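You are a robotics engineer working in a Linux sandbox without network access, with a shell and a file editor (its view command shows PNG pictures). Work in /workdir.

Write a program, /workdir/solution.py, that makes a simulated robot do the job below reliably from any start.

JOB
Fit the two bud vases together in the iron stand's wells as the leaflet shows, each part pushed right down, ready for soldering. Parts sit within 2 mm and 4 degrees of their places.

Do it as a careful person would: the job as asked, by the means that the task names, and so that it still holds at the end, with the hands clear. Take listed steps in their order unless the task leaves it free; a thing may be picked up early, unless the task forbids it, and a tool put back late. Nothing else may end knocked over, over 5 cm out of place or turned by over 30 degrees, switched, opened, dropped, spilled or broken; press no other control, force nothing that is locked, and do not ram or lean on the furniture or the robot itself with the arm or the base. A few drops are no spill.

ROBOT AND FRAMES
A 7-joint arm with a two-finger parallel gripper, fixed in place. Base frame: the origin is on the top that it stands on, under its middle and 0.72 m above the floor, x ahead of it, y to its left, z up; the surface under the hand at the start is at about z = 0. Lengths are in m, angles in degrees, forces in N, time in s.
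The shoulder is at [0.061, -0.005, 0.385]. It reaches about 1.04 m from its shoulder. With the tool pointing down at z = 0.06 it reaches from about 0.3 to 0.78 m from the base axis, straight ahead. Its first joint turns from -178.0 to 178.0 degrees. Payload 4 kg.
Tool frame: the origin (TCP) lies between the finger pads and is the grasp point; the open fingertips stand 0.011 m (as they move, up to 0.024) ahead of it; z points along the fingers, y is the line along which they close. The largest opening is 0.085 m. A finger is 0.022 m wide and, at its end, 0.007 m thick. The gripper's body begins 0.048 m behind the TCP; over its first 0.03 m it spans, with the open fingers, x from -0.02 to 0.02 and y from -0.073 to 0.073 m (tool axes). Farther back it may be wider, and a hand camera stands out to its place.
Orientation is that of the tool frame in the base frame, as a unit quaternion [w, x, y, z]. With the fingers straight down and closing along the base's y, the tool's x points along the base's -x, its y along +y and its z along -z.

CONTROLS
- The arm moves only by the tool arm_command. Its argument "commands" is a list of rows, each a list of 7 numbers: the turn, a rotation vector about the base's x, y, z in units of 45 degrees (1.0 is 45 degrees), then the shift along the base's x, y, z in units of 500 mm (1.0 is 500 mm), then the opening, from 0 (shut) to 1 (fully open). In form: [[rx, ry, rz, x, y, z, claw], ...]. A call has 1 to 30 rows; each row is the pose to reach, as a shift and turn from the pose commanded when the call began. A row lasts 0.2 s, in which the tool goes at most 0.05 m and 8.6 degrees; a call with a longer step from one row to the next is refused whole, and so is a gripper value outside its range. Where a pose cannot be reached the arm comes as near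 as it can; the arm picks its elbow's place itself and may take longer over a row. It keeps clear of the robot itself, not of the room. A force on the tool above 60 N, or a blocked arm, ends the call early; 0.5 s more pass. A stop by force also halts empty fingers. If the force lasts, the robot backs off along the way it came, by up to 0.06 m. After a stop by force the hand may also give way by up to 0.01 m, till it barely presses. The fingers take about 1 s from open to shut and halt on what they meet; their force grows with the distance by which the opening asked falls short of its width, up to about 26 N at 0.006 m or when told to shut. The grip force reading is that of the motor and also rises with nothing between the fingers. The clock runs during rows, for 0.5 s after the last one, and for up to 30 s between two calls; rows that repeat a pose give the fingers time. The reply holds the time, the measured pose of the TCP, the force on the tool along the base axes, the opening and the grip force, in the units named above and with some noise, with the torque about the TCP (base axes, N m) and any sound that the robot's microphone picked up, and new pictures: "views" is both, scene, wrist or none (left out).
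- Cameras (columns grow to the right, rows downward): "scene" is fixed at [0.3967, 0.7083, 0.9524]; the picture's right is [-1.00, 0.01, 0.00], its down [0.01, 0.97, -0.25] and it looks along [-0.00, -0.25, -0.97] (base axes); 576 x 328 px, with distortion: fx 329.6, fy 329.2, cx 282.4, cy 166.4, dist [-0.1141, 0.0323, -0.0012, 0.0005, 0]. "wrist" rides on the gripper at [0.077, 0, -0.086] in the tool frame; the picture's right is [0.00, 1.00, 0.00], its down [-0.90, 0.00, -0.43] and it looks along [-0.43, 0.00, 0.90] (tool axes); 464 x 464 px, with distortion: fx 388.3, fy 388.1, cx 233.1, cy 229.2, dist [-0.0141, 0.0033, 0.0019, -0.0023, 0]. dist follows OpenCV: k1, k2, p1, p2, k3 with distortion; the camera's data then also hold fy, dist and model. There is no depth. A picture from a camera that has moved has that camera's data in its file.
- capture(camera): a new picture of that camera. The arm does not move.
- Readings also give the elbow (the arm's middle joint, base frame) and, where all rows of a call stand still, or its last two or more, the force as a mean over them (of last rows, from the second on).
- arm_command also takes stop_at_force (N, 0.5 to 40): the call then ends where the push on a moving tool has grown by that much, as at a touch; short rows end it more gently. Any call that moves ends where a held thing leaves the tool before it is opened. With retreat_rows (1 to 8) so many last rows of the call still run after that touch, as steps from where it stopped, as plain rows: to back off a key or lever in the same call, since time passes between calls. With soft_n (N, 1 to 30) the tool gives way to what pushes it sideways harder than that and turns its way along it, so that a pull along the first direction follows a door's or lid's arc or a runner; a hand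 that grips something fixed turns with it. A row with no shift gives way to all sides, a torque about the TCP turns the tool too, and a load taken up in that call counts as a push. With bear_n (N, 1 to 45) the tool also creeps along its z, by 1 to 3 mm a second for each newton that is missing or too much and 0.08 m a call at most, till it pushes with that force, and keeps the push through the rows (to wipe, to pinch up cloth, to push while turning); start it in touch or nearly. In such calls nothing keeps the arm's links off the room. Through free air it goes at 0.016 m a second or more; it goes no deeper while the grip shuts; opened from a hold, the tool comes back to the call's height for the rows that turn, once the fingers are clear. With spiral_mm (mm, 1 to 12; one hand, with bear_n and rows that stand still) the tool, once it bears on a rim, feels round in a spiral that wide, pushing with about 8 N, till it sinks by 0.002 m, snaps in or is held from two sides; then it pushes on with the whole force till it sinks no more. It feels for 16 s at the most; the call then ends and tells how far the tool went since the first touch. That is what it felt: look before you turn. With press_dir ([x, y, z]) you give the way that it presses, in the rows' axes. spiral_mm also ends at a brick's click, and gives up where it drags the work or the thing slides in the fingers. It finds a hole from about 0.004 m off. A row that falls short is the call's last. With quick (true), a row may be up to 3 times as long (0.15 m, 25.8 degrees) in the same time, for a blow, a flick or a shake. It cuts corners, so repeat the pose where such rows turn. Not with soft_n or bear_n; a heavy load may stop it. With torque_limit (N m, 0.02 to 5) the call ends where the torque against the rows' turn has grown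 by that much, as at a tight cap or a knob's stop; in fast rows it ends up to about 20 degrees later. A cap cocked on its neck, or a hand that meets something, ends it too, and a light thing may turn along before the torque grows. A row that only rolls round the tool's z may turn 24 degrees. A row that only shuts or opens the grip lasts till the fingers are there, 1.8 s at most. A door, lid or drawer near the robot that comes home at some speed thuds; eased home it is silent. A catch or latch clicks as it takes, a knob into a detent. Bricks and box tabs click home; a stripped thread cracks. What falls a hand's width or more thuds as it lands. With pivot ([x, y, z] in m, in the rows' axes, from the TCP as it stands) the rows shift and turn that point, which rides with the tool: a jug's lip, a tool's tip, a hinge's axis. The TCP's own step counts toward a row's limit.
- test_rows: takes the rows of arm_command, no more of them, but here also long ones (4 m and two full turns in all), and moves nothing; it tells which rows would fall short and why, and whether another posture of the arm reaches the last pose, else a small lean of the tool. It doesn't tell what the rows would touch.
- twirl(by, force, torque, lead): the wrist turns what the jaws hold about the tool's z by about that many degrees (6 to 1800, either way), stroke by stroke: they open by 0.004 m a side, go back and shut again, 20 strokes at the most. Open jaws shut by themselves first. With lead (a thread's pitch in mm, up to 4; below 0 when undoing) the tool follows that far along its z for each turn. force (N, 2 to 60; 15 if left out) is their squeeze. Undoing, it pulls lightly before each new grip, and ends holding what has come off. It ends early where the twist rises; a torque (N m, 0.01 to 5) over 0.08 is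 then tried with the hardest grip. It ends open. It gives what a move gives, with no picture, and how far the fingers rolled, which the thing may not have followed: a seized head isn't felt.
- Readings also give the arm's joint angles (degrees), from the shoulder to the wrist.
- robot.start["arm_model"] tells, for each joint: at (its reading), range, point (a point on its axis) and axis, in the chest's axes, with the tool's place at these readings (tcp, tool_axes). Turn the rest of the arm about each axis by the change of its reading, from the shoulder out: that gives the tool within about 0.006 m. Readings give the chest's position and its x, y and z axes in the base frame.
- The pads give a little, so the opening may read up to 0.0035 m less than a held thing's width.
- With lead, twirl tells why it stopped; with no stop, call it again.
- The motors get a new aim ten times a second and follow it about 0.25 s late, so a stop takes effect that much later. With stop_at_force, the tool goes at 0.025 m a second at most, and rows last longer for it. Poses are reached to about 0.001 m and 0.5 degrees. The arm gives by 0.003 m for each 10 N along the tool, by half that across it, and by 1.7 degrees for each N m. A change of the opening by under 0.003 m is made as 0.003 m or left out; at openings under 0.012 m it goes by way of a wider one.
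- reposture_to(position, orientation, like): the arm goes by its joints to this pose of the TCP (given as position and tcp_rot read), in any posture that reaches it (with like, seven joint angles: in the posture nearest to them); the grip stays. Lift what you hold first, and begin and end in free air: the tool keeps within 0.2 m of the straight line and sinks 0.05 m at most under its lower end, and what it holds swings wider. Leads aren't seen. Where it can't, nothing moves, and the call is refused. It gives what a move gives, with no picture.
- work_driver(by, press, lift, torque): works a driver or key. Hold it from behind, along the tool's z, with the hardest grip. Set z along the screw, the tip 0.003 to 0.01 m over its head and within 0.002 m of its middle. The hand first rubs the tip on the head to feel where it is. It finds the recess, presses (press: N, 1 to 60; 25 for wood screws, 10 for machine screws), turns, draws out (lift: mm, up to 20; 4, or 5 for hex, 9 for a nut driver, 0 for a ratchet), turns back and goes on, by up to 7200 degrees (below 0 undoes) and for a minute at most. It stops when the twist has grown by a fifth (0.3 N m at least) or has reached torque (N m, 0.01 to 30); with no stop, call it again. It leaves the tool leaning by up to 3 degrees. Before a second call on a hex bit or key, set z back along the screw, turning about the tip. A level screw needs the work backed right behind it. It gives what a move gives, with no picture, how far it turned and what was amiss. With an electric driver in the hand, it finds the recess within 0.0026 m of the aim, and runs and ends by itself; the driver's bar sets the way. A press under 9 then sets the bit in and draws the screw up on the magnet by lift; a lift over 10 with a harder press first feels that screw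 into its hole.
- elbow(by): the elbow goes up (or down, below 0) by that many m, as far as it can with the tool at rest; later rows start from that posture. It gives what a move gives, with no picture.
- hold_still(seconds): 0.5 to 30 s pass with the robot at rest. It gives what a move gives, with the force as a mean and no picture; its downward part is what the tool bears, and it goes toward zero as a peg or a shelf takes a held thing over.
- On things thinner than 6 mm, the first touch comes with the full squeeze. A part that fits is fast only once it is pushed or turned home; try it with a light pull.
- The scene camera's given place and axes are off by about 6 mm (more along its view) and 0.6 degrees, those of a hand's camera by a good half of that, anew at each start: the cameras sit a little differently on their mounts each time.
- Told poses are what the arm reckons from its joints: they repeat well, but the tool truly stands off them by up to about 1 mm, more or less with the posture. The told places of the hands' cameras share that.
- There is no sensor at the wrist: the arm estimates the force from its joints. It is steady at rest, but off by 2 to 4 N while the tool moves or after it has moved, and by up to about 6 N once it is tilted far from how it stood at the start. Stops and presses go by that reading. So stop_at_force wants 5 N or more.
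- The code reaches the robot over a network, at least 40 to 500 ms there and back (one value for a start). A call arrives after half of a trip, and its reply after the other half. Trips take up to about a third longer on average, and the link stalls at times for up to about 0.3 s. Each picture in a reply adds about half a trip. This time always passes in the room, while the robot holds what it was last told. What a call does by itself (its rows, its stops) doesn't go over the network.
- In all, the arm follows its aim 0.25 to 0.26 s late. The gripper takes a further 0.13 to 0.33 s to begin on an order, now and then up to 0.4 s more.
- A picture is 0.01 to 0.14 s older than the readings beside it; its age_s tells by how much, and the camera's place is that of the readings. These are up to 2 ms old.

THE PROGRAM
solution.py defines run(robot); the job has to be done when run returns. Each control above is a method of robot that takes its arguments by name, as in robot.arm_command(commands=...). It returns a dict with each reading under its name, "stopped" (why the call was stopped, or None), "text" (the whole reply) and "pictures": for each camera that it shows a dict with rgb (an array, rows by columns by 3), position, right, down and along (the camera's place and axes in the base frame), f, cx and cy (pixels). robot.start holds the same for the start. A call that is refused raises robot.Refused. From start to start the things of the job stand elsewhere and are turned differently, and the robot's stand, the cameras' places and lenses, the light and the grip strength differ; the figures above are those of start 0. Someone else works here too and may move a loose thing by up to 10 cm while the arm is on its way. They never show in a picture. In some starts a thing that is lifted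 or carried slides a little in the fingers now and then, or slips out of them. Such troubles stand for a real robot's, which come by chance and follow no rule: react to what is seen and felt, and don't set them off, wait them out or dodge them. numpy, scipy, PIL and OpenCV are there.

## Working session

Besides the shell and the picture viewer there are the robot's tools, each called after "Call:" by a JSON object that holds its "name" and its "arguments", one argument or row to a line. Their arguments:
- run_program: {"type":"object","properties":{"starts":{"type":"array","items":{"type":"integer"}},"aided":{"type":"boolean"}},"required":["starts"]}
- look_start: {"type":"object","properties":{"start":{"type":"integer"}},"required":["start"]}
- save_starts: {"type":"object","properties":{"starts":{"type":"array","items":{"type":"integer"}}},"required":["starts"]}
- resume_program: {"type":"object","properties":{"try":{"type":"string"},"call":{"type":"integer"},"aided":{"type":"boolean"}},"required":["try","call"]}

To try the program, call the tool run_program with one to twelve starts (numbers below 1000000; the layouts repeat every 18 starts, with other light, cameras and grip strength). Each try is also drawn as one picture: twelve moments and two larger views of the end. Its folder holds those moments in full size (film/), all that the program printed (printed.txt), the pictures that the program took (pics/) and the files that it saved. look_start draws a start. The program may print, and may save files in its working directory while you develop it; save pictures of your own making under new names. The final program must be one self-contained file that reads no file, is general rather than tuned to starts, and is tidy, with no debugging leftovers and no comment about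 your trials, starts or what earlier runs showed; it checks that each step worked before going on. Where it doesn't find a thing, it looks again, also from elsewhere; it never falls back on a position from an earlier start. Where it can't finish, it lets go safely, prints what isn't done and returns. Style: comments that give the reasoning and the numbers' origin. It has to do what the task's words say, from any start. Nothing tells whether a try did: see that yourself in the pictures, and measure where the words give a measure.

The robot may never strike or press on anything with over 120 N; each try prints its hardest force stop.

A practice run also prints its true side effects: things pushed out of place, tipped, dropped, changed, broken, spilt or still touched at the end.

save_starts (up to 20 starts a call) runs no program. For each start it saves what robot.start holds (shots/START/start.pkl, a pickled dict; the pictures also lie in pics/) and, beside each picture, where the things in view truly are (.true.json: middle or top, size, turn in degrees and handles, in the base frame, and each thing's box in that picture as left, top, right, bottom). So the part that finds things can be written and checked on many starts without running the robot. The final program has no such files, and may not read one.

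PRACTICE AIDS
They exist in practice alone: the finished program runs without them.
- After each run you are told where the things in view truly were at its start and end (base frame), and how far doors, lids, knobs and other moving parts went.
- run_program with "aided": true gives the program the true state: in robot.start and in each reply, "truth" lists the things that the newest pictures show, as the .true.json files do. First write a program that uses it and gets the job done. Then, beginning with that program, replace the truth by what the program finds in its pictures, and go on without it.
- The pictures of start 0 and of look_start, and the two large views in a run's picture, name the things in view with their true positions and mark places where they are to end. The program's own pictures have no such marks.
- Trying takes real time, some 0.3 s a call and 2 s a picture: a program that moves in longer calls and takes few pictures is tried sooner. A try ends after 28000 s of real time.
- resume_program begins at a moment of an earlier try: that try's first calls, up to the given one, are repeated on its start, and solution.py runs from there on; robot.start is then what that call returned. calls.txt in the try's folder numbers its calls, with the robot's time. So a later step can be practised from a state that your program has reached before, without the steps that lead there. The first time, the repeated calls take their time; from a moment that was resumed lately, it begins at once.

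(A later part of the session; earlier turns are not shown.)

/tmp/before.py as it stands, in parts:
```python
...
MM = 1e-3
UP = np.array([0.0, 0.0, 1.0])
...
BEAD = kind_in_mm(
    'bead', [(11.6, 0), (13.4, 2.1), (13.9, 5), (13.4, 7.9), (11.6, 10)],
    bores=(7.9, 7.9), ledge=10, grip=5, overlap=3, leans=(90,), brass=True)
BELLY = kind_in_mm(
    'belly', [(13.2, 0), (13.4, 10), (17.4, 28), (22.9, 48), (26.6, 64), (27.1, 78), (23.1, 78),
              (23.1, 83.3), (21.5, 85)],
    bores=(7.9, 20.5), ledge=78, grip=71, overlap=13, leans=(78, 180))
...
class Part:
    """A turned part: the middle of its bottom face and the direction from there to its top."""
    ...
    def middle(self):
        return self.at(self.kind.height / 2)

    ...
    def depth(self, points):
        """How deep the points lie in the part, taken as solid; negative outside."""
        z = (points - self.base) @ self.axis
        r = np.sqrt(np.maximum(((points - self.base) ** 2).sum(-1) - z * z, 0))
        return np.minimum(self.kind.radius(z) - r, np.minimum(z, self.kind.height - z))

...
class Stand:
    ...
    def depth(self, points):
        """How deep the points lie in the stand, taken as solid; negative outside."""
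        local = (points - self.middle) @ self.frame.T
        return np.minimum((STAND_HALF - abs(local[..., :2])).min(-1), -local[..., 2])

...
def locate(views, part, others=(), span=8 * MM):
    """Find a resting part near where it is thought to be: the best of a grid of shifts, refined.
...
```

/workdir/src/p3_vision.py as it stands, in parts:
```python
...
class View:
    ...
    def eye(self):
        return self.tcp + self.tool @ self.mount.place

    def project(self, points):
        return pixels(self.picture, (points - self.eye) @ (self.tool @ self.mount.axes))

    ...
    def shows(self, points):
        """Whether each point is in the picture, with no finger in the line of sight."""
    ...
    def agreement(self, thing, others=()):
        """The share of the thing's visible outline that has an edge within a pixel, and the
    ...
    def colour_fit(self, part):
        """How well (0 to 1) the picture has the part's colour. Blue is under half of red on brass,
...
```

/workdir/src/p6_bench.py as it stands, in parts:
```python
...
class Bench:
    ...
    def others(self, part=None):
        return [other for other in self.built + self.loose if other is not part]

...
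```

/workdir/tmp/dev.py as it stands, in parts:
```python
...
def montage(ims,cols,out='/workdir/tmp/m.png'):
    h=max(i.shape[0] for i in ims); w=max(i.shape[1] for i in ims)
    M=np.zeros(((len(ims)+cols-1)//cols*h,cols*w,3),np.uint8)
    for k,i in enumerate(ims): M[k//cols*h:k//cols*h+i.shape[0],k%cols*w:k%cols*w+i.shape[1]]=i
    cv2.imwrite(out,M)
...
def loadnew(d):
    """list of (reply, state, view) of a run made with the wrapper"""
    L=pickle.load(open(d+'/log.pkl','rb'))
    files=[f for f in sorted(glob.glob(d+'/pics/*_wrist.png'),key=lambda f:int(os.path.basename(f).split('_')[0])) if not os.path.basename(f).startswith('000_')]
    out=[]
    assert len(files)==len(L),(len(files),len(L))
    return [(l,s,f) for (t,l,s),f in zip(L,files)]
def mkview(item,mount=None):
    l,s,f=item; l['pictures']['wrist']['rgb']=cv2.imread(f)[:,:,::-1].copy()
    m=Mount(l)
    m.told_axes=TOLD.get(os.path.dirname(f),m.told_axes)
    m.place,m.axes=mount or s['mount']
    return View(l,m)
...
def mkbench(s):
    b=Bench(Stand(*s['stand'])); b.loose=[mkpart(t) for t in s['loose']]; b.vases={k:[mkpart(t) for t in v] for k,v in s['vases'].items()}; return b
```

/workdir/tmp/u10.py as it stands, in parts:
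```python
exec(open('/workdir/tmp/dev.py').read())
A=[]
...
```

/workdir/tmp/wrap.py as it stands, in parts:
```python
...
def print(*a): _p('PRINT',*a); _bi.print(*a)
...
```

```bash
cd /workdir && grep -v -E "aim|touch|width|held " runs/020_start105/dbg.txt | cut -c1-260 | head -120
```

```text
  34.0 #14 calibrate [335.7 455.8  34. ] 135.03 [0.75, 0.73, 0.87, 0.7, 0.74, 0.81] [[0.336, 0.456, 0.023]]
  49.5 #21 stock True 7s mou 0.78 [-253   56   26] | mou 0.74 [ 135 -104   26] | bea 0.63 [-183  -14   17] | foo 0.61 [-135   75   36] | bea 0.60 [107  74  17] | bea 0.60 [-66 107  17] | bea 0.59 [50 80 17] | sho 0.55 [  44 -108   36] | sho 0.55 [-149  -95   3
  49.5 #22 == foot [ -39. -108.   36.] lean 0 h 39 yaw 0 tilt 0 roll 0 ov 8.5 open 31 crowd 2.5
  64.5 #24   confirm moved [-0.3  0.7  0. ] like 0.55 err [-0.1  0.3  0. ] tilt 0
  64.5 #25 == foot [ -39. -108.   36.] lean 0 h 39 yaw 10 tilt 0 roll 0 ov 8.5 open 31 crowd 2.5
  69.8 #28   confirm moved [ 0.1 -0.2  0. ] like 0.56 err [-0.1  0.1  0. ] tilt 0
  74.3 #31   confirm moved [-0.3 -0.   0. ] like 0.59 err [-0.3  0.3  0. ] tilt 0
 109.0 #52   done foot -1 est off [0.5 0.1] like 0.52 ('true off', array([0.4, 1. ]), 'z', 0.028, 'tilt', 0) [0.3 0.2]
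 109.0 #53 == foot [-135.   75.   36.] lean 0 h 39 yaw 0 tilt 0 roll 0 ov 8.5 open 31 crowd 2.5
 115.9 #55   confirm moved [ 0.1 -0.1  0. ] like 0.65 err [-0.3 -0.5  0. ] tilt 0
 115.9 #56 == foot [-135.   75.   36.] lean 0 h 39 yaw 0 tilt 0 roll 0 ov 8.5 open 31 crowd 2.5
 121.3 #59   confirm moved [-0.2  0.   0. ] like 0.62 err [-0.4 -0.3  0. ] tilt 0
 125.9 #62   confirm moved [-0.  -0.4  0. ] like 0.56 err [-0.7 -0.5  0. ] tilt 0
 160.9 #83   done foot 1 est off [0.2 0.3] like 0.57 ('true off', array([1.1, 0.4]), 'z', 0.028, 'tilt', 0) [0.3 0.2]
 160.9 #84 == bead [50. 80. 17.] lean 0 h 5 yaw 0 tilt 0 roll 0 ov 3.0 open 46 crowd 2.5
 167.7 #86   confirm moved [ 0.  -0.4  0. ] like 0.72 err [-0.3 -0.2  0. ] tilt 0
 167.7 #87 == bead [50. 80. 17.] lean 0 h 5 yaw 0 tilt 0 roll 0 ov 3.0 open 46 crowd 2.5
 174.0 #90   confirm moved [-0.2 -0.   0. ] like 0.71 err [-0.5 -0.1  0. ] tilt 0
 178.6 #93   confirm moved [0.1 0.1 0. ] like 0.71 err [-0.4 -0.1  0. ] tilt 0
 212.8 #114   done bead -1 est off [0.2 0.1] like 0.70 ('true off', array([0.4, 1. ]), 'z', 0.056, 'tilt', 0) [0.3 0.2]
 212.8 #115 == bead [107.  74.  17.] lean 0 h 5 yaw 90 tilt 0 roll 0 ov 3.0 open 46 crowd 2.5
 218.0 #117   confirm moved [ 0.2 -0.4  0. ] like 0.61 err [-0.   0.5  0. ] tilt 0
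 218.0 #118 == bead [107.  74.  17.] lean 0 h 5 yaw 90 tilt 0 roll 0 ov 3.0 open 46 crowd 2.5
 224.3 #121   confirm moved [ 0.  -0.1  0. ] like 0.48 err [-0.1  0.6  0. ] tilt 0
 228.9 #124 PRINT Setback: a bead is not where it was.
 245.3 #131 stock True 1s mou 0.78 [-253   56   26] | mou 0.73 [ 135 -104   26] | bea 0.62 [-183  -14   17] | bea 0.61 [-66 107  17] | sho 0.57 [  44 -108   36] | bel 0.54 [166  54  54] | sho 0.52 [-149  -95   36] | bea 0.59 [107  74  17] | bel 0.48 [-225  -70
 245.3 #132 == bead [107.  74.  17.] lean 0 h 5 yaw 90 tilt 0 roll 0 ov 3.0 open 46 crowd 2.5
 253.4 #134   confirm moved [ 0.1 -0.2  0. ] like 0.57 err [0.1 0.5 0. ] tilt 0
 253.4 #135 == bead [107.  74.  17.] lean 0 h 5 yaw 90 tilt 0 roll 0 ov 3.0 open 46 crowd 2.5
 259.6 #138   confirm moved [ 0.2 -0.3  0. ] like 0.52 err [-0.3  0.6  0. ] tilt 0
 264.1 #141 PRINT Setback: a bead is not where it was.
 280.7 #148 stock True 1s mou 0.77 [-253   56   26] | mou 0.74 [ 135 -104   26] | bea 0.62 [-183  -14   17] | bel 0.58 [166  54  55] | bea 0.57 [-66 107  17] | sho 0.55 [  44 -108   36] | sho 0.53 [-149  -95   36] | bel 0.46 [-225  -70   54] | bea 0.58 [107  7
 310.1 #159 stock True 1s mou 0.73 [-253   56   26] | mou 0.72 [ 135 -104   26] | bea 0.64 [-183  -14   17] | bea 0.61 [-66 107  17] | bel 0.57 [166  54  55] | sho 0.56 [-149  -95   36] | sho 0.56 [  44 -108   36] | bel 0.49 [-225  -70   54] | bea 0.59 [107  7
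 310.1 #160 == bead [107.  74.  17.] lean 0 h 5 yaw 90 tilt 0 roll 0 ov 3.0 open 46 crowd 2.5
 321.0 #163   confirm moved [ 0.2 -0.3  0. ] like 0.57 err [0.  0.3 0. ] tilt 0
 321.0 #164 == bead [107.  74.  17.] lean 0 h 5 yaw 90 tilt 0 roll 0 ov 3.0 open 46 crowd 2.5
 327.2 #167   confirm moved [ 0.1 -0.1  0. ] like 0.51 err [-0.1  0.3  0. ] tilt 0
 331.7 #170 PRINT Setback: a bead is not where it was.
 348.2 #177 stock False 24s mou 0.78 [-253   56   26] | mou 0.75 [ 135 -104   26] | bea 0.62 [-183  -14   17] | bea 0.58 [-66 107  17] | bel 0.56 [166  54  55] | sho 0.56 [  44 -108   36] | sho 0.53 [-149  -96   36] | bel 0.47 [-225  -70   55] | bea 0.64 [107 
 400.6 #188 stock False 36s mou 0.74 [-253   56   26] | mou 0.70 [ 135 -104   26] | bea 0.65 [-183  -14   17] | bea 0.64 [-66 107  17] | sho 0.56 [  44 -108   36] | sho 0.56 [-149  -95   36] | bel 0.56 [166  54  55] | bel 0.50 [-225  -70   55] | nec 0.66 [-21 
 447.2 #196 stock False 37s mou 0.75 [-253   56   26] | mou 0.70 [ 135 -104   26] | bea 0.66 [-183  -14   17] | bea 0.64 [-66 107  17] | sho 0.57 [-149  -96   36] | bel 0.56 [166  54  55] | sho 0.55 [  44 -108   36] | bel 0.51 [-225  -70   55] | nec 0.65 [235 
 447.2 #197 == bead [107.  74.  17.] lean 0 h 5 yaw 90 tilt 0 roll 0 ov 3.0 open 46 crowd 2.5
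 483.1 #199   confirm moved [ 0.2 -0.   0. ] like 0.57 err [0.2 0.3 0. ] tilt 0
 483.1 #200 == bead [107.  74.  17.] lean 0 h 5 yaw 90 tilt 0 roll 0 ov 3.0 open 46 crowd 2.5
 489.3 #203   confirm moved [-0.1 -0.4  0. ] like 0.51 err [-0.1  0.6  0. ] tilt 0
 493.9 #206 PRINT Setback: a bead is not where it was.
 510.2 #213 stock False 23s mou 0.79 [-253   56   26] | mou 0.76 [ 135 -104   26] | bea 0.61 [-184  -14   17] | bea 0.58 [-66 107  17] | sho 0.56 [  44 -108   36] | bel 0.56 [166  54  55] | sho 0.53 [-149  -95   36] | bel 0.50 [-225  -70   55] | nec 0.60 [-21 
 561.8 #224 stock False 36s mou 0.76 [-253   56   26] | mou 0.69 [ 135 -104   26] | bea 0.65 [-183  -14   17] | bea 0.63 [-66 107  17] | sho 0.56 [-149  -95   36] | bel 0.56 [166  54  55] | sho 0.56 [  44 -108   36] | bel 0.50 [-225  -70   55] | nec 0.65 [235 
 608.6 #232 stock False 33s mou 0.73 [-253   56   26] | mou 0.69 [ 135 -104   26] | bea 0.64 [-183  -14   17] | bea 0.62 [-66 107  17] | sho 0.56 [-149  -95   36] | bel 0.55 [166  54  55] | sho 0.55 [  44 -108   36] | bel 0.50 [-225  -70   55] | nec 0.66 [235 
 608.6 #233 == bead [107.  74.  17.] lean 0 h 5 yaw 90 tilt 0 roll 0 ov 3.0 open 46 crowd 2.5
 644.6 #235   confirm moved [ 0.1 -0.6  0. ] like 0.59 err [-0.2  0.7  0. ] tilt 0
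 644.6 #236 == bead [107.  74.  17.] lean 0 h 5 yaw 90 tilt 0 roll 0 ov 3.0 open 46 crowd 2.5
 650.7 #239   confirm moved [0.2 0.2 0. ] like 0.52 err [-0.2  0.5  0. ] tilt 0
 655.1 #242 PRINT Setback: a bead is not where it was.
 671.1 #249 stock False 20s mou 0.80 [-253   56   26] | mou 0.75 [ 135 -104   26] | bea 0.62 [-184  -14   17] | bea 0.57 [-66 107  17] | sho 0.55 [  44 -108   36] | bel 0.55 [166  54  55] | sho 0.51 [-149  -96   36] | bel 0.48 [-225  -70   55] | nec 0.62 [-21 
 719.6 #260 stock False 33s mou 0.77 [-253   56   26] | mou 0.72 [ 135 -104   26] | bea 0.64 [-66 107  17] | bea 0.63 [-183  -14   17] | sho 0.57 [  44 -108   36] | sho 0.57 [-149  -95   36] | bel 0.56 [166  54  55] | bel 0.51 [-225  -70   55] | nec 0.66 [-21 
 766.2 #268 stock False 31s mou 0.76 [-253   56   26] | mou 0.70 [ 135 -104   26] | bea 0.63 [-183  -14   17] | bea 0.61 [-66 107  17] | sho 0.57 [-149  -96   36] | bel 0.56 [166  54  55] | sho 0.55 [  44 -108   36] | bel 0.52 [-225  -70   55] | nec 0.66 [235 
 766.2 #269 == bead [106.  73.  26.] lean 90 h 5 yaw 97 tilt 0 roll 0 ov 11.0 open 54 crowd 0.0
 801.7 #271   confirm moved [1.  3.4 0. ] like 0.34 err [ 1.3 -0.9 -0.2] tilt 0
 801.7 #272 == bead [108.  75.  26.] lean 90 h 5 yaw 100 tilt 0 roll 0 ov 11.0 open 54 crowd 0.0
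 807.9 #275 PRINT Setback: a bead is not where it was.
 823.4 #282 stock False 22s mou 0.81 [-253   56   26] | mou 0.72 [ 135 -104   26] | bea 0.60 [-184  -14   17] | bea 0.58 [-66 107  17] | bel 0.55 [166  54  55] | sho 0.55 [  44 -108   36] | sho 0.52 [-149  -95   36] | bel 0.48 [-225  -70   55] | nec 0.59 [-21 
 874.1 #293 stock False 35s mou 0.75 [-253   56   26] | mou 0.69 [ 135 -104   26] | bea 0.64 [-183  -14   17] | bea 0.64 [-66 107  17] | sho 0.57 [-149  -95   36] | sho 0.56 [  44 -108   36] | bel 0.56 [166  54  55] | bel 0.50 [-225  -70   55] | nec 0.65 [-21 
 920.6 #301 stock False 33s mou 0.75 [-253   56   26] | mou 0.70 [ 135 -104   26] | bea 0.65 [-183  -14   17] | bea 0.61 [-66 107  17] | sho 0.56 [-149  -95   36] | bel 0.55 [166  54  55] | sho 0.55 [  44 -108   36] | bel 0.51 [-225  -70   55] | nec 0.65 [235 
 920.6 #302 == bead [-66. 107.  17.] lean 0 h 5 yaw 0 tilt 0 roll 0 ov 3.0 open 46 crowd 2.5
 958.0 #304   confirm moved [-0.2 -0.3  0. ] like 0.67 err [-0.2 -0.1  0. ] tilt 0
 958.0 #305 == bead [-66. 107.  17.] lean 0 h 5 yaw 0 tilt 0 roll 0 ov 3.0 open 46 crowd 2.5
 964.1 #308   confirm moved [-0.1  0.1  0. ] like 0.64 err [-0.2  0.   0. ] tilt 0
 968.5 #311   confirm moved [-0.3 -0.   0. ] like 0.71 err [-0.4  0.2  0. ] tilt 0
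1003.1 #332   done bead 1 est off [-0.1 -0.2] like 0.70 ('true off', array([ 0.1, -0.6]), 'z', 0.056, 'tilt', 0) [0.3 0.2]
1003.1 #333 == belly [166.  54.  55.] lean 0 h 71 yaw 50 tilt 0 roll 0 ov 13.0 open 72 crowd 2.5
1012.6 #337   confirm moved [-0.4 -0.3  0. ] like 0.59 err [-0.7  0.7  0. ] tilt 0
1012.6 #338 == belly [166.  54.  55.] lean 0 h 71 yaw 40 tilt 0 roll 0 ov 13.0 open 72 crowd 2.5
1017.3 #341   confirm moved [-0.   0.1  0. ] like 0.62 err [-0.7  0.5  0. ] tilt 0
1021.8 #344   confirm moved [ 0.1 -0.3  0. ] like 0.68 err [-1.   0.4  0. ] tilt 0
1057.7 #365   done belly -1 est off [ 0.4 -0.1] like 0.53 ('true off', array([ 0.4, -0. ]), 'z', 0.066, 'tilt', 0) [0.3 0.2]
1057.7 #366 == belly [-225.  -70.   55.] lean 0 h 71 yaw -50 tilt 0 roll 0 ov 13.0 open 72 crowd 2.5
1066.5 #369   confirm moved [0.  0.4 0. ] like 0.68 err [-0.6 -0.5  0. ] tilt 0
1066.5 #370 == belly [-225.  -70.   55.] lean 0 h 71 yaw -50 tilt 0 roll 0 ov 13.0 open 72 crowd 2.5
1071.5 #373   confirm moved [-0.4  0.2  0. ] like 0.69 err [-1.1 -0.3  0. ] tilt 0
1076.1 #376   confirm moved [0.1 0.1 0. ] like 0.63 err [-1.  -0.2  0. ] tilt 0
1112.6 #397   done belly 1 est off [ 0.2 -0. ] like 0.71 ('true off', array([0.1, 0.4]), 'z', 0.066, 'tilt', 0) [0.3 0.2]
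1112.6 #398 == shoulder [  44. -108.   36.] lean 0 h 40 yaw 130 tilt 0 roll 0 ov 8.0 open 31 crowd 2.5
1124.3 #401   confirm moved [0.1 0.3 0. ] like 0.53 err [-0.3  0.5  0. ] tilt 0
1124.3 #402 == shoulder [  44. -108.   36.] lean 0 h 40 yaw 130 tilt 0 roll 0 ov 8.0 open 31 crowd 2.5
1129.4 #405   confirm moved [0.2 0.  0. ] like 0.54 err [-0.4  0.4  0. ] tilt 0
1133.9 #408   confirm moved [0.3 0.  0. ] like 0.56 err [-0.7  0.4  0. ] tilt 0
1166.9 #429   done shoulder -1 est off [ 0.6 -0.2] like 0.43 ('true off', array([ 0.4, -0. ]), 'z', 0.144, 'tilt', 0) [0.3 0.2]
1166.9 #430 == shoulder [-149.  -95.   36.] lean 0 h 40 yaw -70 tilt 0 roll 0 ov 8.0 open 31 crowd 2.5
1176.6 #433   confirm moved [-0.   0.7  0. ] like 0.70 err [ 0.  -0.5  0. ] tilt 0
1176.6 #434 == shoulder [-149.  -95.   36.] lean 0 h 40 yaw -70 tilt 0 roll 0 ov 8.0 open 31 crowd 2.5
1181.7 #437   confirm moved [-0.3  0.2  0. ] like 0.69 err [-0.3 -0.4  0. ] tilt 0
1186.3 #440   confirm moved [0.1 0.2 0. ] like 0.68 err [-0.3 -0.2  0. ] tilt 0
1220.2 #461   done shoulder 1 est off [0.1 0.2] like 0.66 ('true off', array([0.1, 0.4]), 'z', 0.144, 'tilt', 0) [0.3 0.2]
1220.2 #462 == bead [-183.  -14.   17.] lean 0 h 5 yaw 0 tilt 0 roll 0 ov 3.0 open 46 crowd 2.5
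1226.6 #464   confirm moved [0.  0.2 0. ] like 0.62 err [-0.8  0.2  0. ] tilt 0
1226.6 #465 == bead [-183.  -14.   17.] lean 0 h 5 yaw -70 tilt 0 roll 0 ov 3.0 open 46 crowd 1.0
1234.5 #468   confirm moved [-0.3  0.5  0. ] like 0.74 err [-0.9 -0.3  0. ] tilt 0
1239.2 #471   confirm moved [0.1 0.2 0. ] like 0.75 err [-1.  -0.1  0. ] tilt 0
1276.5 #493   done bead -1 est off [ 0.4 -0. ] like 0.61 ('true off', array([0.4, 1. ]), 'z', 0.173, 'tilt', 0) [0.3 0.2]
1276.5 #493 PRINT Setback: no bead was found that the hand can get at.
1290.9 #500 stock False 24s mou 0.79 [-253   56   26] | mou 0.75 [ 135 -104   26] | nec 0.62 [-21  76  35] | nec 0.59 [235   5  35] | bea 0.41 [102  78  26] lean 90
1343.9 #511 stock False 44s mou 0.75 [-253   56   26] | mou 0.69 [ 135 -104   26] | nec 0.65 [-21  76  35] | nec 0.64 [235   5  35]
1390.6 #519 stock False 40s mou 0.75 [-253   56   26] | mou 0.69 [ 135 -104   26] | nec 0.65 [235   5  35] | nec 0.65 [-21  76  35]
1390.6 #519 PRINT Setback: no bead was found that the hand can get at.
1435.2 #525 stock False 29s mou 0.79 [-253   56   26] | mou 0.76 [ 135 -104   26] | nec 0.63 [-21  76  35] | nec 0.58 [236   5  35] | bea 0.44 [-42  11  48] lean 89
1492.5 #536 stock False 44s mou 0.76 [-253   56   26] | mou 0.70 [ 135 -104   26] | nec 0.68 [-21  76  35] | nec 0.64 [235   5  35] | bea 0.41 [108  75  26] lean 90
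1539.1 #544 stock False 37s mou 0.75 [-253   56   26] | mou 0.69 [ 135 -104   26] | nec 0.66 [235   5  35] | nec 0.65 [-21  76  35]
1539.1 #544 PRINT Setback: no bead was found that the hand can get at.
1583.6 #550 stock False 29s mou 0.78 [-253   56   26] | mou 0.75 [ 135 -104   26] | nec 0.64 [-21  76  35] | nec 0.58 [236   5  35] | bea 0.43 [-262   78   26] lean 90
1641.0 #561 stock False 45s mou 0.76 [-253   56   26] | mou 0.71 [ 135 -104   26] | nec 0.69 [-21  76  35] | nec 0.64 [235   5  35] | bea 0.41 [108  75  26] lean 90
1687.6 #569 stock False 41s mou 0.75 [-253   56   26] | mou 0.70 [ 135 -104   26] | nec 0.66 [-21  76  35] | nec 0.66 [235   5  35]
1687.6 #569 PRINT Setback: no bead was found that the hand can get at.
1732.0 #575 stock False 27s mou 0.79 [-253   56   26] | mou 0.76 [ 135 -104   26] | nec 0.61 [-21  76  35] | nec 0.58 [235   5  35]
1788.1 #586 stock False 43s mou 0.74 [-253   56   26] | mou 0.72 [ 135 -104   26] | nec 0.67 [-21  76  35] | nec 0.65 [235   5  35]
1834.9 #594 stock False 38s mou 0.74 [-253   56   26] | mou 0.71 [ 135 -104   26] | nec 0.65 [235   5  35] | nec 0.65 [-21  76  35]
1834.9 #594 PRINT Setback: no bead was found that the hand can get at.
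1879.5 #600 stock False 25s mou 0.78 [-253   56   26] | mou 0.76 [ 135 -104   26] | nec 0.63 [-21  76  35] | nec 0.57 [236   5  35] | bea 0.40 [102  78  26] lean 90
1933.5 #611 stock False 39s mou 0.74 [-253   56   26] | mou 0.71 [ 135 -104   26] | nec 0.68 [-21  76  35] | nec 0.64 [235   5  35] | bea 0.40 [108  74  26] lean 90
1980.2 #619 stock False 35s mou 0.74 [-253   56   26] | mou 0.70 [ 135 -104   26] | nec 0.67 [-21  76  35] | nec 0.66 [235   5  35]
```

```bash
cd /workdir && cat > tmp/b1.py <<'E'
exec(open('/workdir/tmp/dev.py').read())
L=loadnew('/workdir/runs/020_start105')
bead=Part(BEAD,np.array([.313,.584,.012]),UP); ims=[]
for i,it in enumerate(L):
    v=mkview(it)
    if not it[1]['stand']: continue
    b=mkbench(it[1]); oth=[p for p in b.others() if not (np.linalg.norm(p.middle-bead.middle)<.015)]
    if not v.shows(bead.middle[None])[0]: continue
    p=locate([v],bead,oth,3*MM); a,s=v.agreement(p,oth)
    if s<.5: continue
    print(i,'%.0f'%it[0]['time_s'],it[1]['stack'][-3:],'d %.0f'%(np.linalg.norm(v.eye-bead.middle)*1e3),(p.base-bead.base)[:2]*1e3,'agree %.2f sight %.2f col %.2f'%(a,s,v.colour_fit(p)))
    if len(ims)<40:
        uv=v.project(bead.middle[None])[0]; r=int(388*.024/np.linalg.norm(v.eye-bead.middle))
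        im=cv2.getRectSubPix(v.picture['rgb'][:,:,::-1].copy(),(2*r,2*r),tuple(map(float,uv))); im=cv2.resize(im,(160,160),interpolation=cv2.INTER_CUBIC)
        cv2.putText(im,'%d %.2f %.2f'%(i,a,v.colour_fit(p)),(2,12),0,.45,(0,0,255),1); ims.append(im)
montage(ims,8)
E
python3 tmp/b1.py | head -70
```

```text
0 9 ['look_at', 'look_from', 'new'] d 417 [2.862 1.166] agree 0.70 sight 1.00 col 1.00
2 18 ['look_at', 'look_from', 'new'] d 372 [3.503 1.251] agree 0.61 sight 1.00 col 1.00
3 23 ['look_at', 'look_from', 'new'] d 299 [-0.286 -3.765] agree 0.75 sight 1.00 col 1.00
4 29 ['look_at', 'look_from', 'new'] d 262 [2.55  1.599] agree 0.75 sight 1.00 col 1.00
7 46 ['look_at', 'look_from', 'new'] d 385 [-0.171 -0.966] agree 0.72 sight 1.00 col 1.00
8 50 ['look_at', 'look_from', 'new'] d 374 [ 0.275 -1.358] agree 0.56 sight 1.00 col 1.00
21 138 ['bring', 'follow', 'new'] d 265 [-0.71  -0.527] agree 0.82 sight 1.00 col 1.00
22 145 ['fit', 'follow', 'new'] d 230 [-0.759  0.15 ] agree 0.69 sight 1.00 col 1.00
23 153 ['fit', 'follow', 'new'] d 215 [-0.705 -0.004] agree 0.73 sight 0.51 col 1.00
24 161 ['inspect', 'look_from', 'new'] d 262 [-0.83   0.223] agree 0.74 sight 1.00 col 1.00
25 168 ['pick', 'look_from', 'new'] d 223 [-0.308 -0.275] agree 0.80 sight 1.00 col 1.00
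26 174 ['build', 'pick', 'new'] d 179 [-0.847 -0.072] agree 0.84 sight 1.00 col 1.00
27 179 ['build', 'pick', 'new'] d 142 [-0.98   0.125] agree 0.77 sight 0.73 col 1.00
28 182 ['build', 'pick', 'new'] d 142 [-0.962  0.226] agree 0.78 sight 1.00 col 1.00
33 218 ['pick', 'look_from', 'new'] d 214 [-0.126 -0.403] agree 0.64 sight 1.00 col 1.00
34 224 ['build', 'pick', 'new'] d 167 [-0.172 -0.466] agree 0.53 sight 0.83 col 1.00
37 241 ['look_at', 'look_from', 'new'] d 385 [ 0.183 -0.814] agree 0.72 sight 1.00 col 1.00
38 245 ['look_at', 'look_from', 'new'] d 374 [ 1.551 -1.408] agree 0.44 sight 1.00 col 1.00
39 253 ['pick', 'look_from', 'new'] d 215 [-0.321 -0.299] agree 0.60 sight 1.00 col 1.00
40 260 ['build', 'pick', 'new'] d 167 [-0.14  -0.621] agree 0.57 sight 0.85 col 1.00
43 277 ['look_at', 'look_from', 'new'] d 385 [ 0.711 -0.211] agree 0.72 sight 1.00 col 1.00
44 281 ['look_at', 'look_from', 'new'] d 375 [ 2.135 -0.73 ] agree 0.44 sight 1.00 col 1.00
45 287 ['look_at', 'look_from', 'new'] d 407 [ 0.94  -0.175] agree 0.64 sight 0.73 col 1.00
46 295 ['look_at', 'look_from', 'new'] d 412 [-0.43  -1.169] agree 0.76 sight 1.00 col 1.00
48 310 ['look_at', 'look_from', 'new'] d 531 [-1.3   -0.325] agree 0.70 sight 0.69 col 1.00
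49 321 ['pick', 'look_from', 'new'] d 215 [-0.015 -0.12 ] agree 0.59 sight 1.00 col 1.00
50 327 ['build', 'pick', 'new'] d 167 [ 0.01  -0.353] agree 0.56 sight 0.82 col 1.00
53 344 ['look_at', 'look_from', 'new'] d 385 [ 0.096 -0.47 ] agree 0.73 sight 1.00 col 1.00
54 348 ['look_at', 'look_from', 'new'] d 374 [ 0.747 -0.812] agree 0.54 sight 1.00 col 1.00
55 377 ['look_at', 'look_from', 'new'] d 407 [ 0.323 -0.247] agree 0.70 sight 0.72 col 1.00
56 385 ['look_at', 'look_from', 'new'] d 412 [-0.801 -0.528] agree 0.79 sight 1.00 col 1.00
58 401 ['look_at', 'look_from', 'new'] d 531 [-0.48  -0.118] agree 0.69 sight 0.70 col 1.00
60 439 ['look_at', 'look_from', 'new'] d 447 [ 0.506 -0.72 ] agree 0.71 sight 1.00 col 1.00
61 443 ['look_at', 'look_from', 'new'] d 387 [ 0.271 -0.949] agree 0.72 sight 1.00 col 1.00
62 447 ['look_at', 'look_from', 'new'] d 413 [ 1.076 -0.905] agree 0.64 sight 0.86 col 1.00
63 483 ['pick', 'look_from', 'new'] d 215 [-0.187 -0.056] agree 0.60 sight 1.00 col 1.00
64 489 ['build', 'pick', 'new'] d 168 [-0.278 -0.464] agree 0.57 sight 0.81 col 1.00
67 506 ['look_at', 'look_from', 'new'] d 385 [ 0.61  -0.557] agree 0.74 sight 1.00 col 1.00
68 510 ['look_at', 'look_from', 'new'] d 374 [ 0.656 -0.932] agree 0.56 sight 1.00 col 1.00
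69 538 ['look_at', 'look_from', 'new'] d 407 [ 0.681 -0.135] agree 0.68 sight 0.73 col 1.00
70 546 ['look_at', 'look_from', 'new'] d 412 [-0.904 -1.26 ] agree 0.80 sight 1.00 col 1.00
72 562 ['look_at', 'look_from', 'new'] d 532 [-1.232  0.082] agree 0.66 sight 0.77 col 1.00
74 600 ['look_at', 'look_from', 'new'] d 447 [ 0.175 -0.792] agree 0.67 sight 1.00 col 1.00
75 604 ['look_at', 'look_from', 'new'] d 387 [-0.006 -1.058] agree 0.72 sight 1.00 col 1.00
76 609 ['look_at', 'look_from', 'new'] d 413 [ 1.576 -1.043] agree 0.68 sight 0.86 col 1.00
77 645 ['pick', 'look_from', 'new'] d 215 [-0.183 -0.425] agree 0.61 sight 1.00 col 1.00
78 651 ['build', 'pick', 'new'] d 167 [-0.128 -0.368] agree 0.56 sight 0.82 col 1.00
81 667 ['look_at', 'look_from', 'new'] d 385 [ 0.101 -1.048] agree 0.73 sight 1.00 col 1.00
82 671 ['look_at', 'look_from', 'new'] d 374 [ 0.211 -1.597] agree 0.56 sight 1.00 col 1.00
83 696 ['look_at', 'look_from', 'new'] d 407 [ 1.029 -0.215] agree 0.68 sight 0.73 col 1.00
84 704 ['look_at', 'look_from', 'new'] d 412 [-0.956 -0.668] agree 0.77 sight 1.00 col 1.00
86 720 ['look_at', 'look_from', 'new'] d 532 [ 0.221 -0.608] agree 0.67 sight 0.67 col 1.00
88 758 ['look_at', 'look_from', 'new'] d 448 [-0.08 -0.56] agree 0.70 sight 1.00 col 1.00
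89 762 ['look_at', 'look_from', 'new'] d 387 [-0.094 -0.913] agree 0.73 sight 1.00 col 1.00
90 766 ['look_at', 'look_from', 'new'] d 413 [ 0.909 -1.339] agree 0.68 sight 0.86 col 1.00
91 802 ['pick', 'look_from', 'new'] d 213 [-0.157 -0.091] agree 0.61 sight 1.00 col 1.00
92 808 ['build', 'pick', 'new'] d 169 [-0.359 -0.4  ] agree 0.60 sight 0.65 col 1.00
94 820 ['look_at', 'look_from', 'new'] d 385 [ 0.368 -1.164] agree 0.71 sight 1.00 col 1.00
95 823 ['look_at', 'look_from', 'new'] d 374 [ 0.558 -1.359] agree 0.49 sight 1.00 col 1.00
96 851 ['look_at', 'look_from', 'new'] d 407 [0.709 0.103] agree 0.68 sight 0.73 col 1.00
97 859 ['look_at', 'look_from', 'new'] d 412 [-1.024 -0.652] agree 0.79 sight 1.00 col 1.00
99 874 ['look_at', 'look_from', 'new'] d 532 [-0.823 -0.048] agree 0.61 sight 0.73 col 1.00
101 912 ['look_at', 'look_from', 'new'] d 448 [-0.23  -0.529] agree 0.70 sight 1.00 col 1.00
102 916 ['look_at', 'look_from', 'new'] d 387 [-0.207 -0.977] agree 0.72 sight 1.00 col 1.00
103 921 ['look_at', 'look_from', 'new'] d 413 [ 1.276 -1.902] agree 0.66 sight 0.88 col 1.00
108 981 ['bring', 'follow', 'new'] d 260 [-0.497  0.069] agree 0.84 sight 1.00 col 1.00
109 986 ['fit', 'follow', 'new'] d 239 [-0.863 -0.024] agree 0.71 sight 0.99 col 1.00
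111 1003 ['inspect', 'look_from', 'new'] d 255 [-0.668  0.079] agree 0.72 sight 1.00 col 1.00
112 1013 ['pick', 'look_from', 'new'] d 281 [-0.011 -0.693] agree 0.63 sight 1.00 col 1.00
113 1017 ['build', 'pick', 'new'] d 232 [ 0.002 -0.647] agree 0.60 sight 1.00 col 1.00Exception ignored on flushing sys.stdout:
BrokenPipeError: [Errno 32] Broken pipe
```

View /workdir/tmp/m.png

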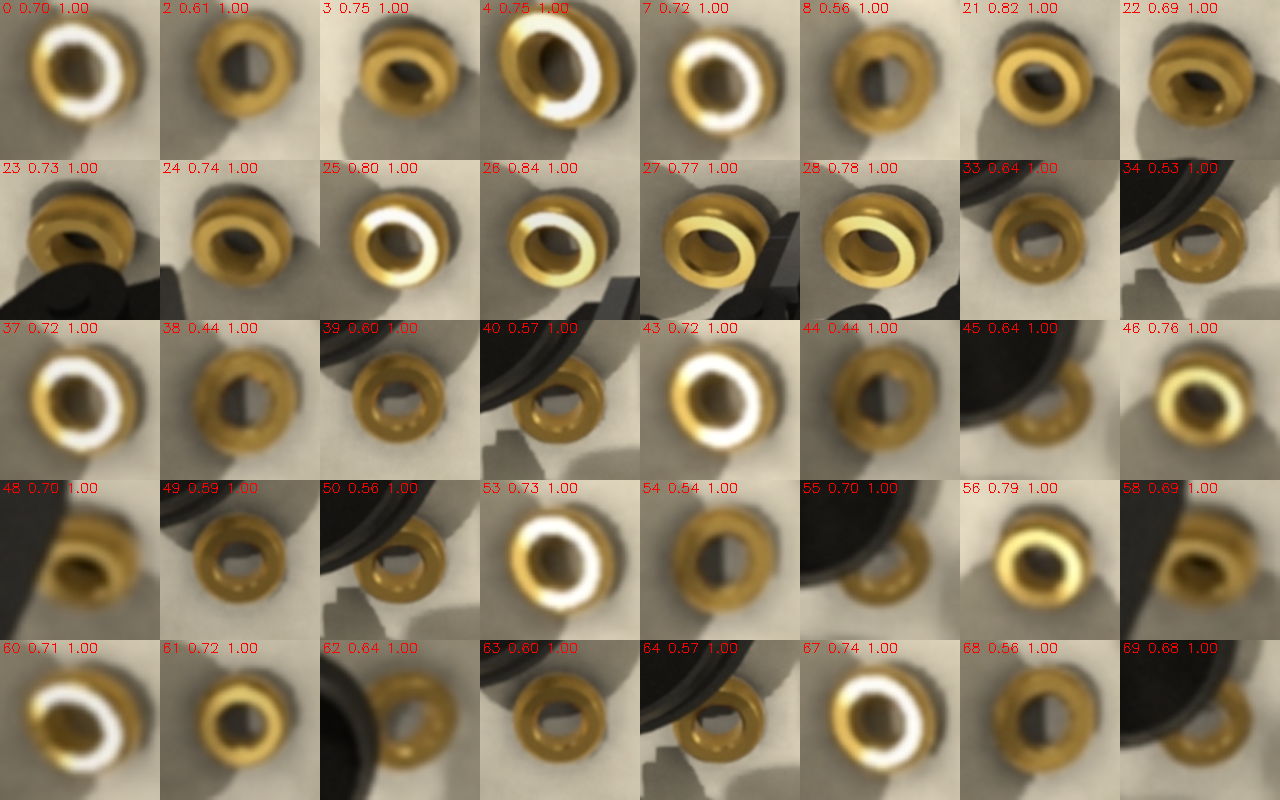

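```bash
cd /workdir && cat > tmp/b2.py <<'E'
exec(open('/workdir/tmp/dev.py').read())
L=loadnew('/workdir/runs/020_start105'); ims=[]
for i in (33,34,35):
    it=L[i]; v=mkview(it); b=mkbench(it[1])
    bead=min(b.loose,key=lambda p:np.linalg.norm(p.middle-[.313,.584,.017])); oth=b.others(bead)
    print(i,v.agreement(bead,oth),v.agreement(bead),'eye-belly',[round(float(-p.depth(v.eye[None])[0]*1e3)) for p in oth if p.kind is BELLY], 'tcp',v.tcp)
    ims.append(it[0]['pictures']['wrist']['rgb'][:,:,::-1])
montage(ims,3)
E
python3 tmp/b2.py
```

```text
33 (np.float64(0.4871734917648044), np.float64(1.0)) (np.float64(0.4871734917648044), np.float64(1.0)) eye-belly [122, 408] tcp [0.312 0.583 0.134]
34 (np.float64(0.4903332110194145), np.float64(0.8305084745762712)) (np.float64(0.4610072857462704), np.float64(1.0)) eye-belly [70, 408] tcp [0.312 0.583 0.082]
35 (0.0, 0.0) (np.float64(0.11057796024647912), np.float64(1.0)) eye-belly [25, 408] tcp [0.313 0.584 0.037]
```

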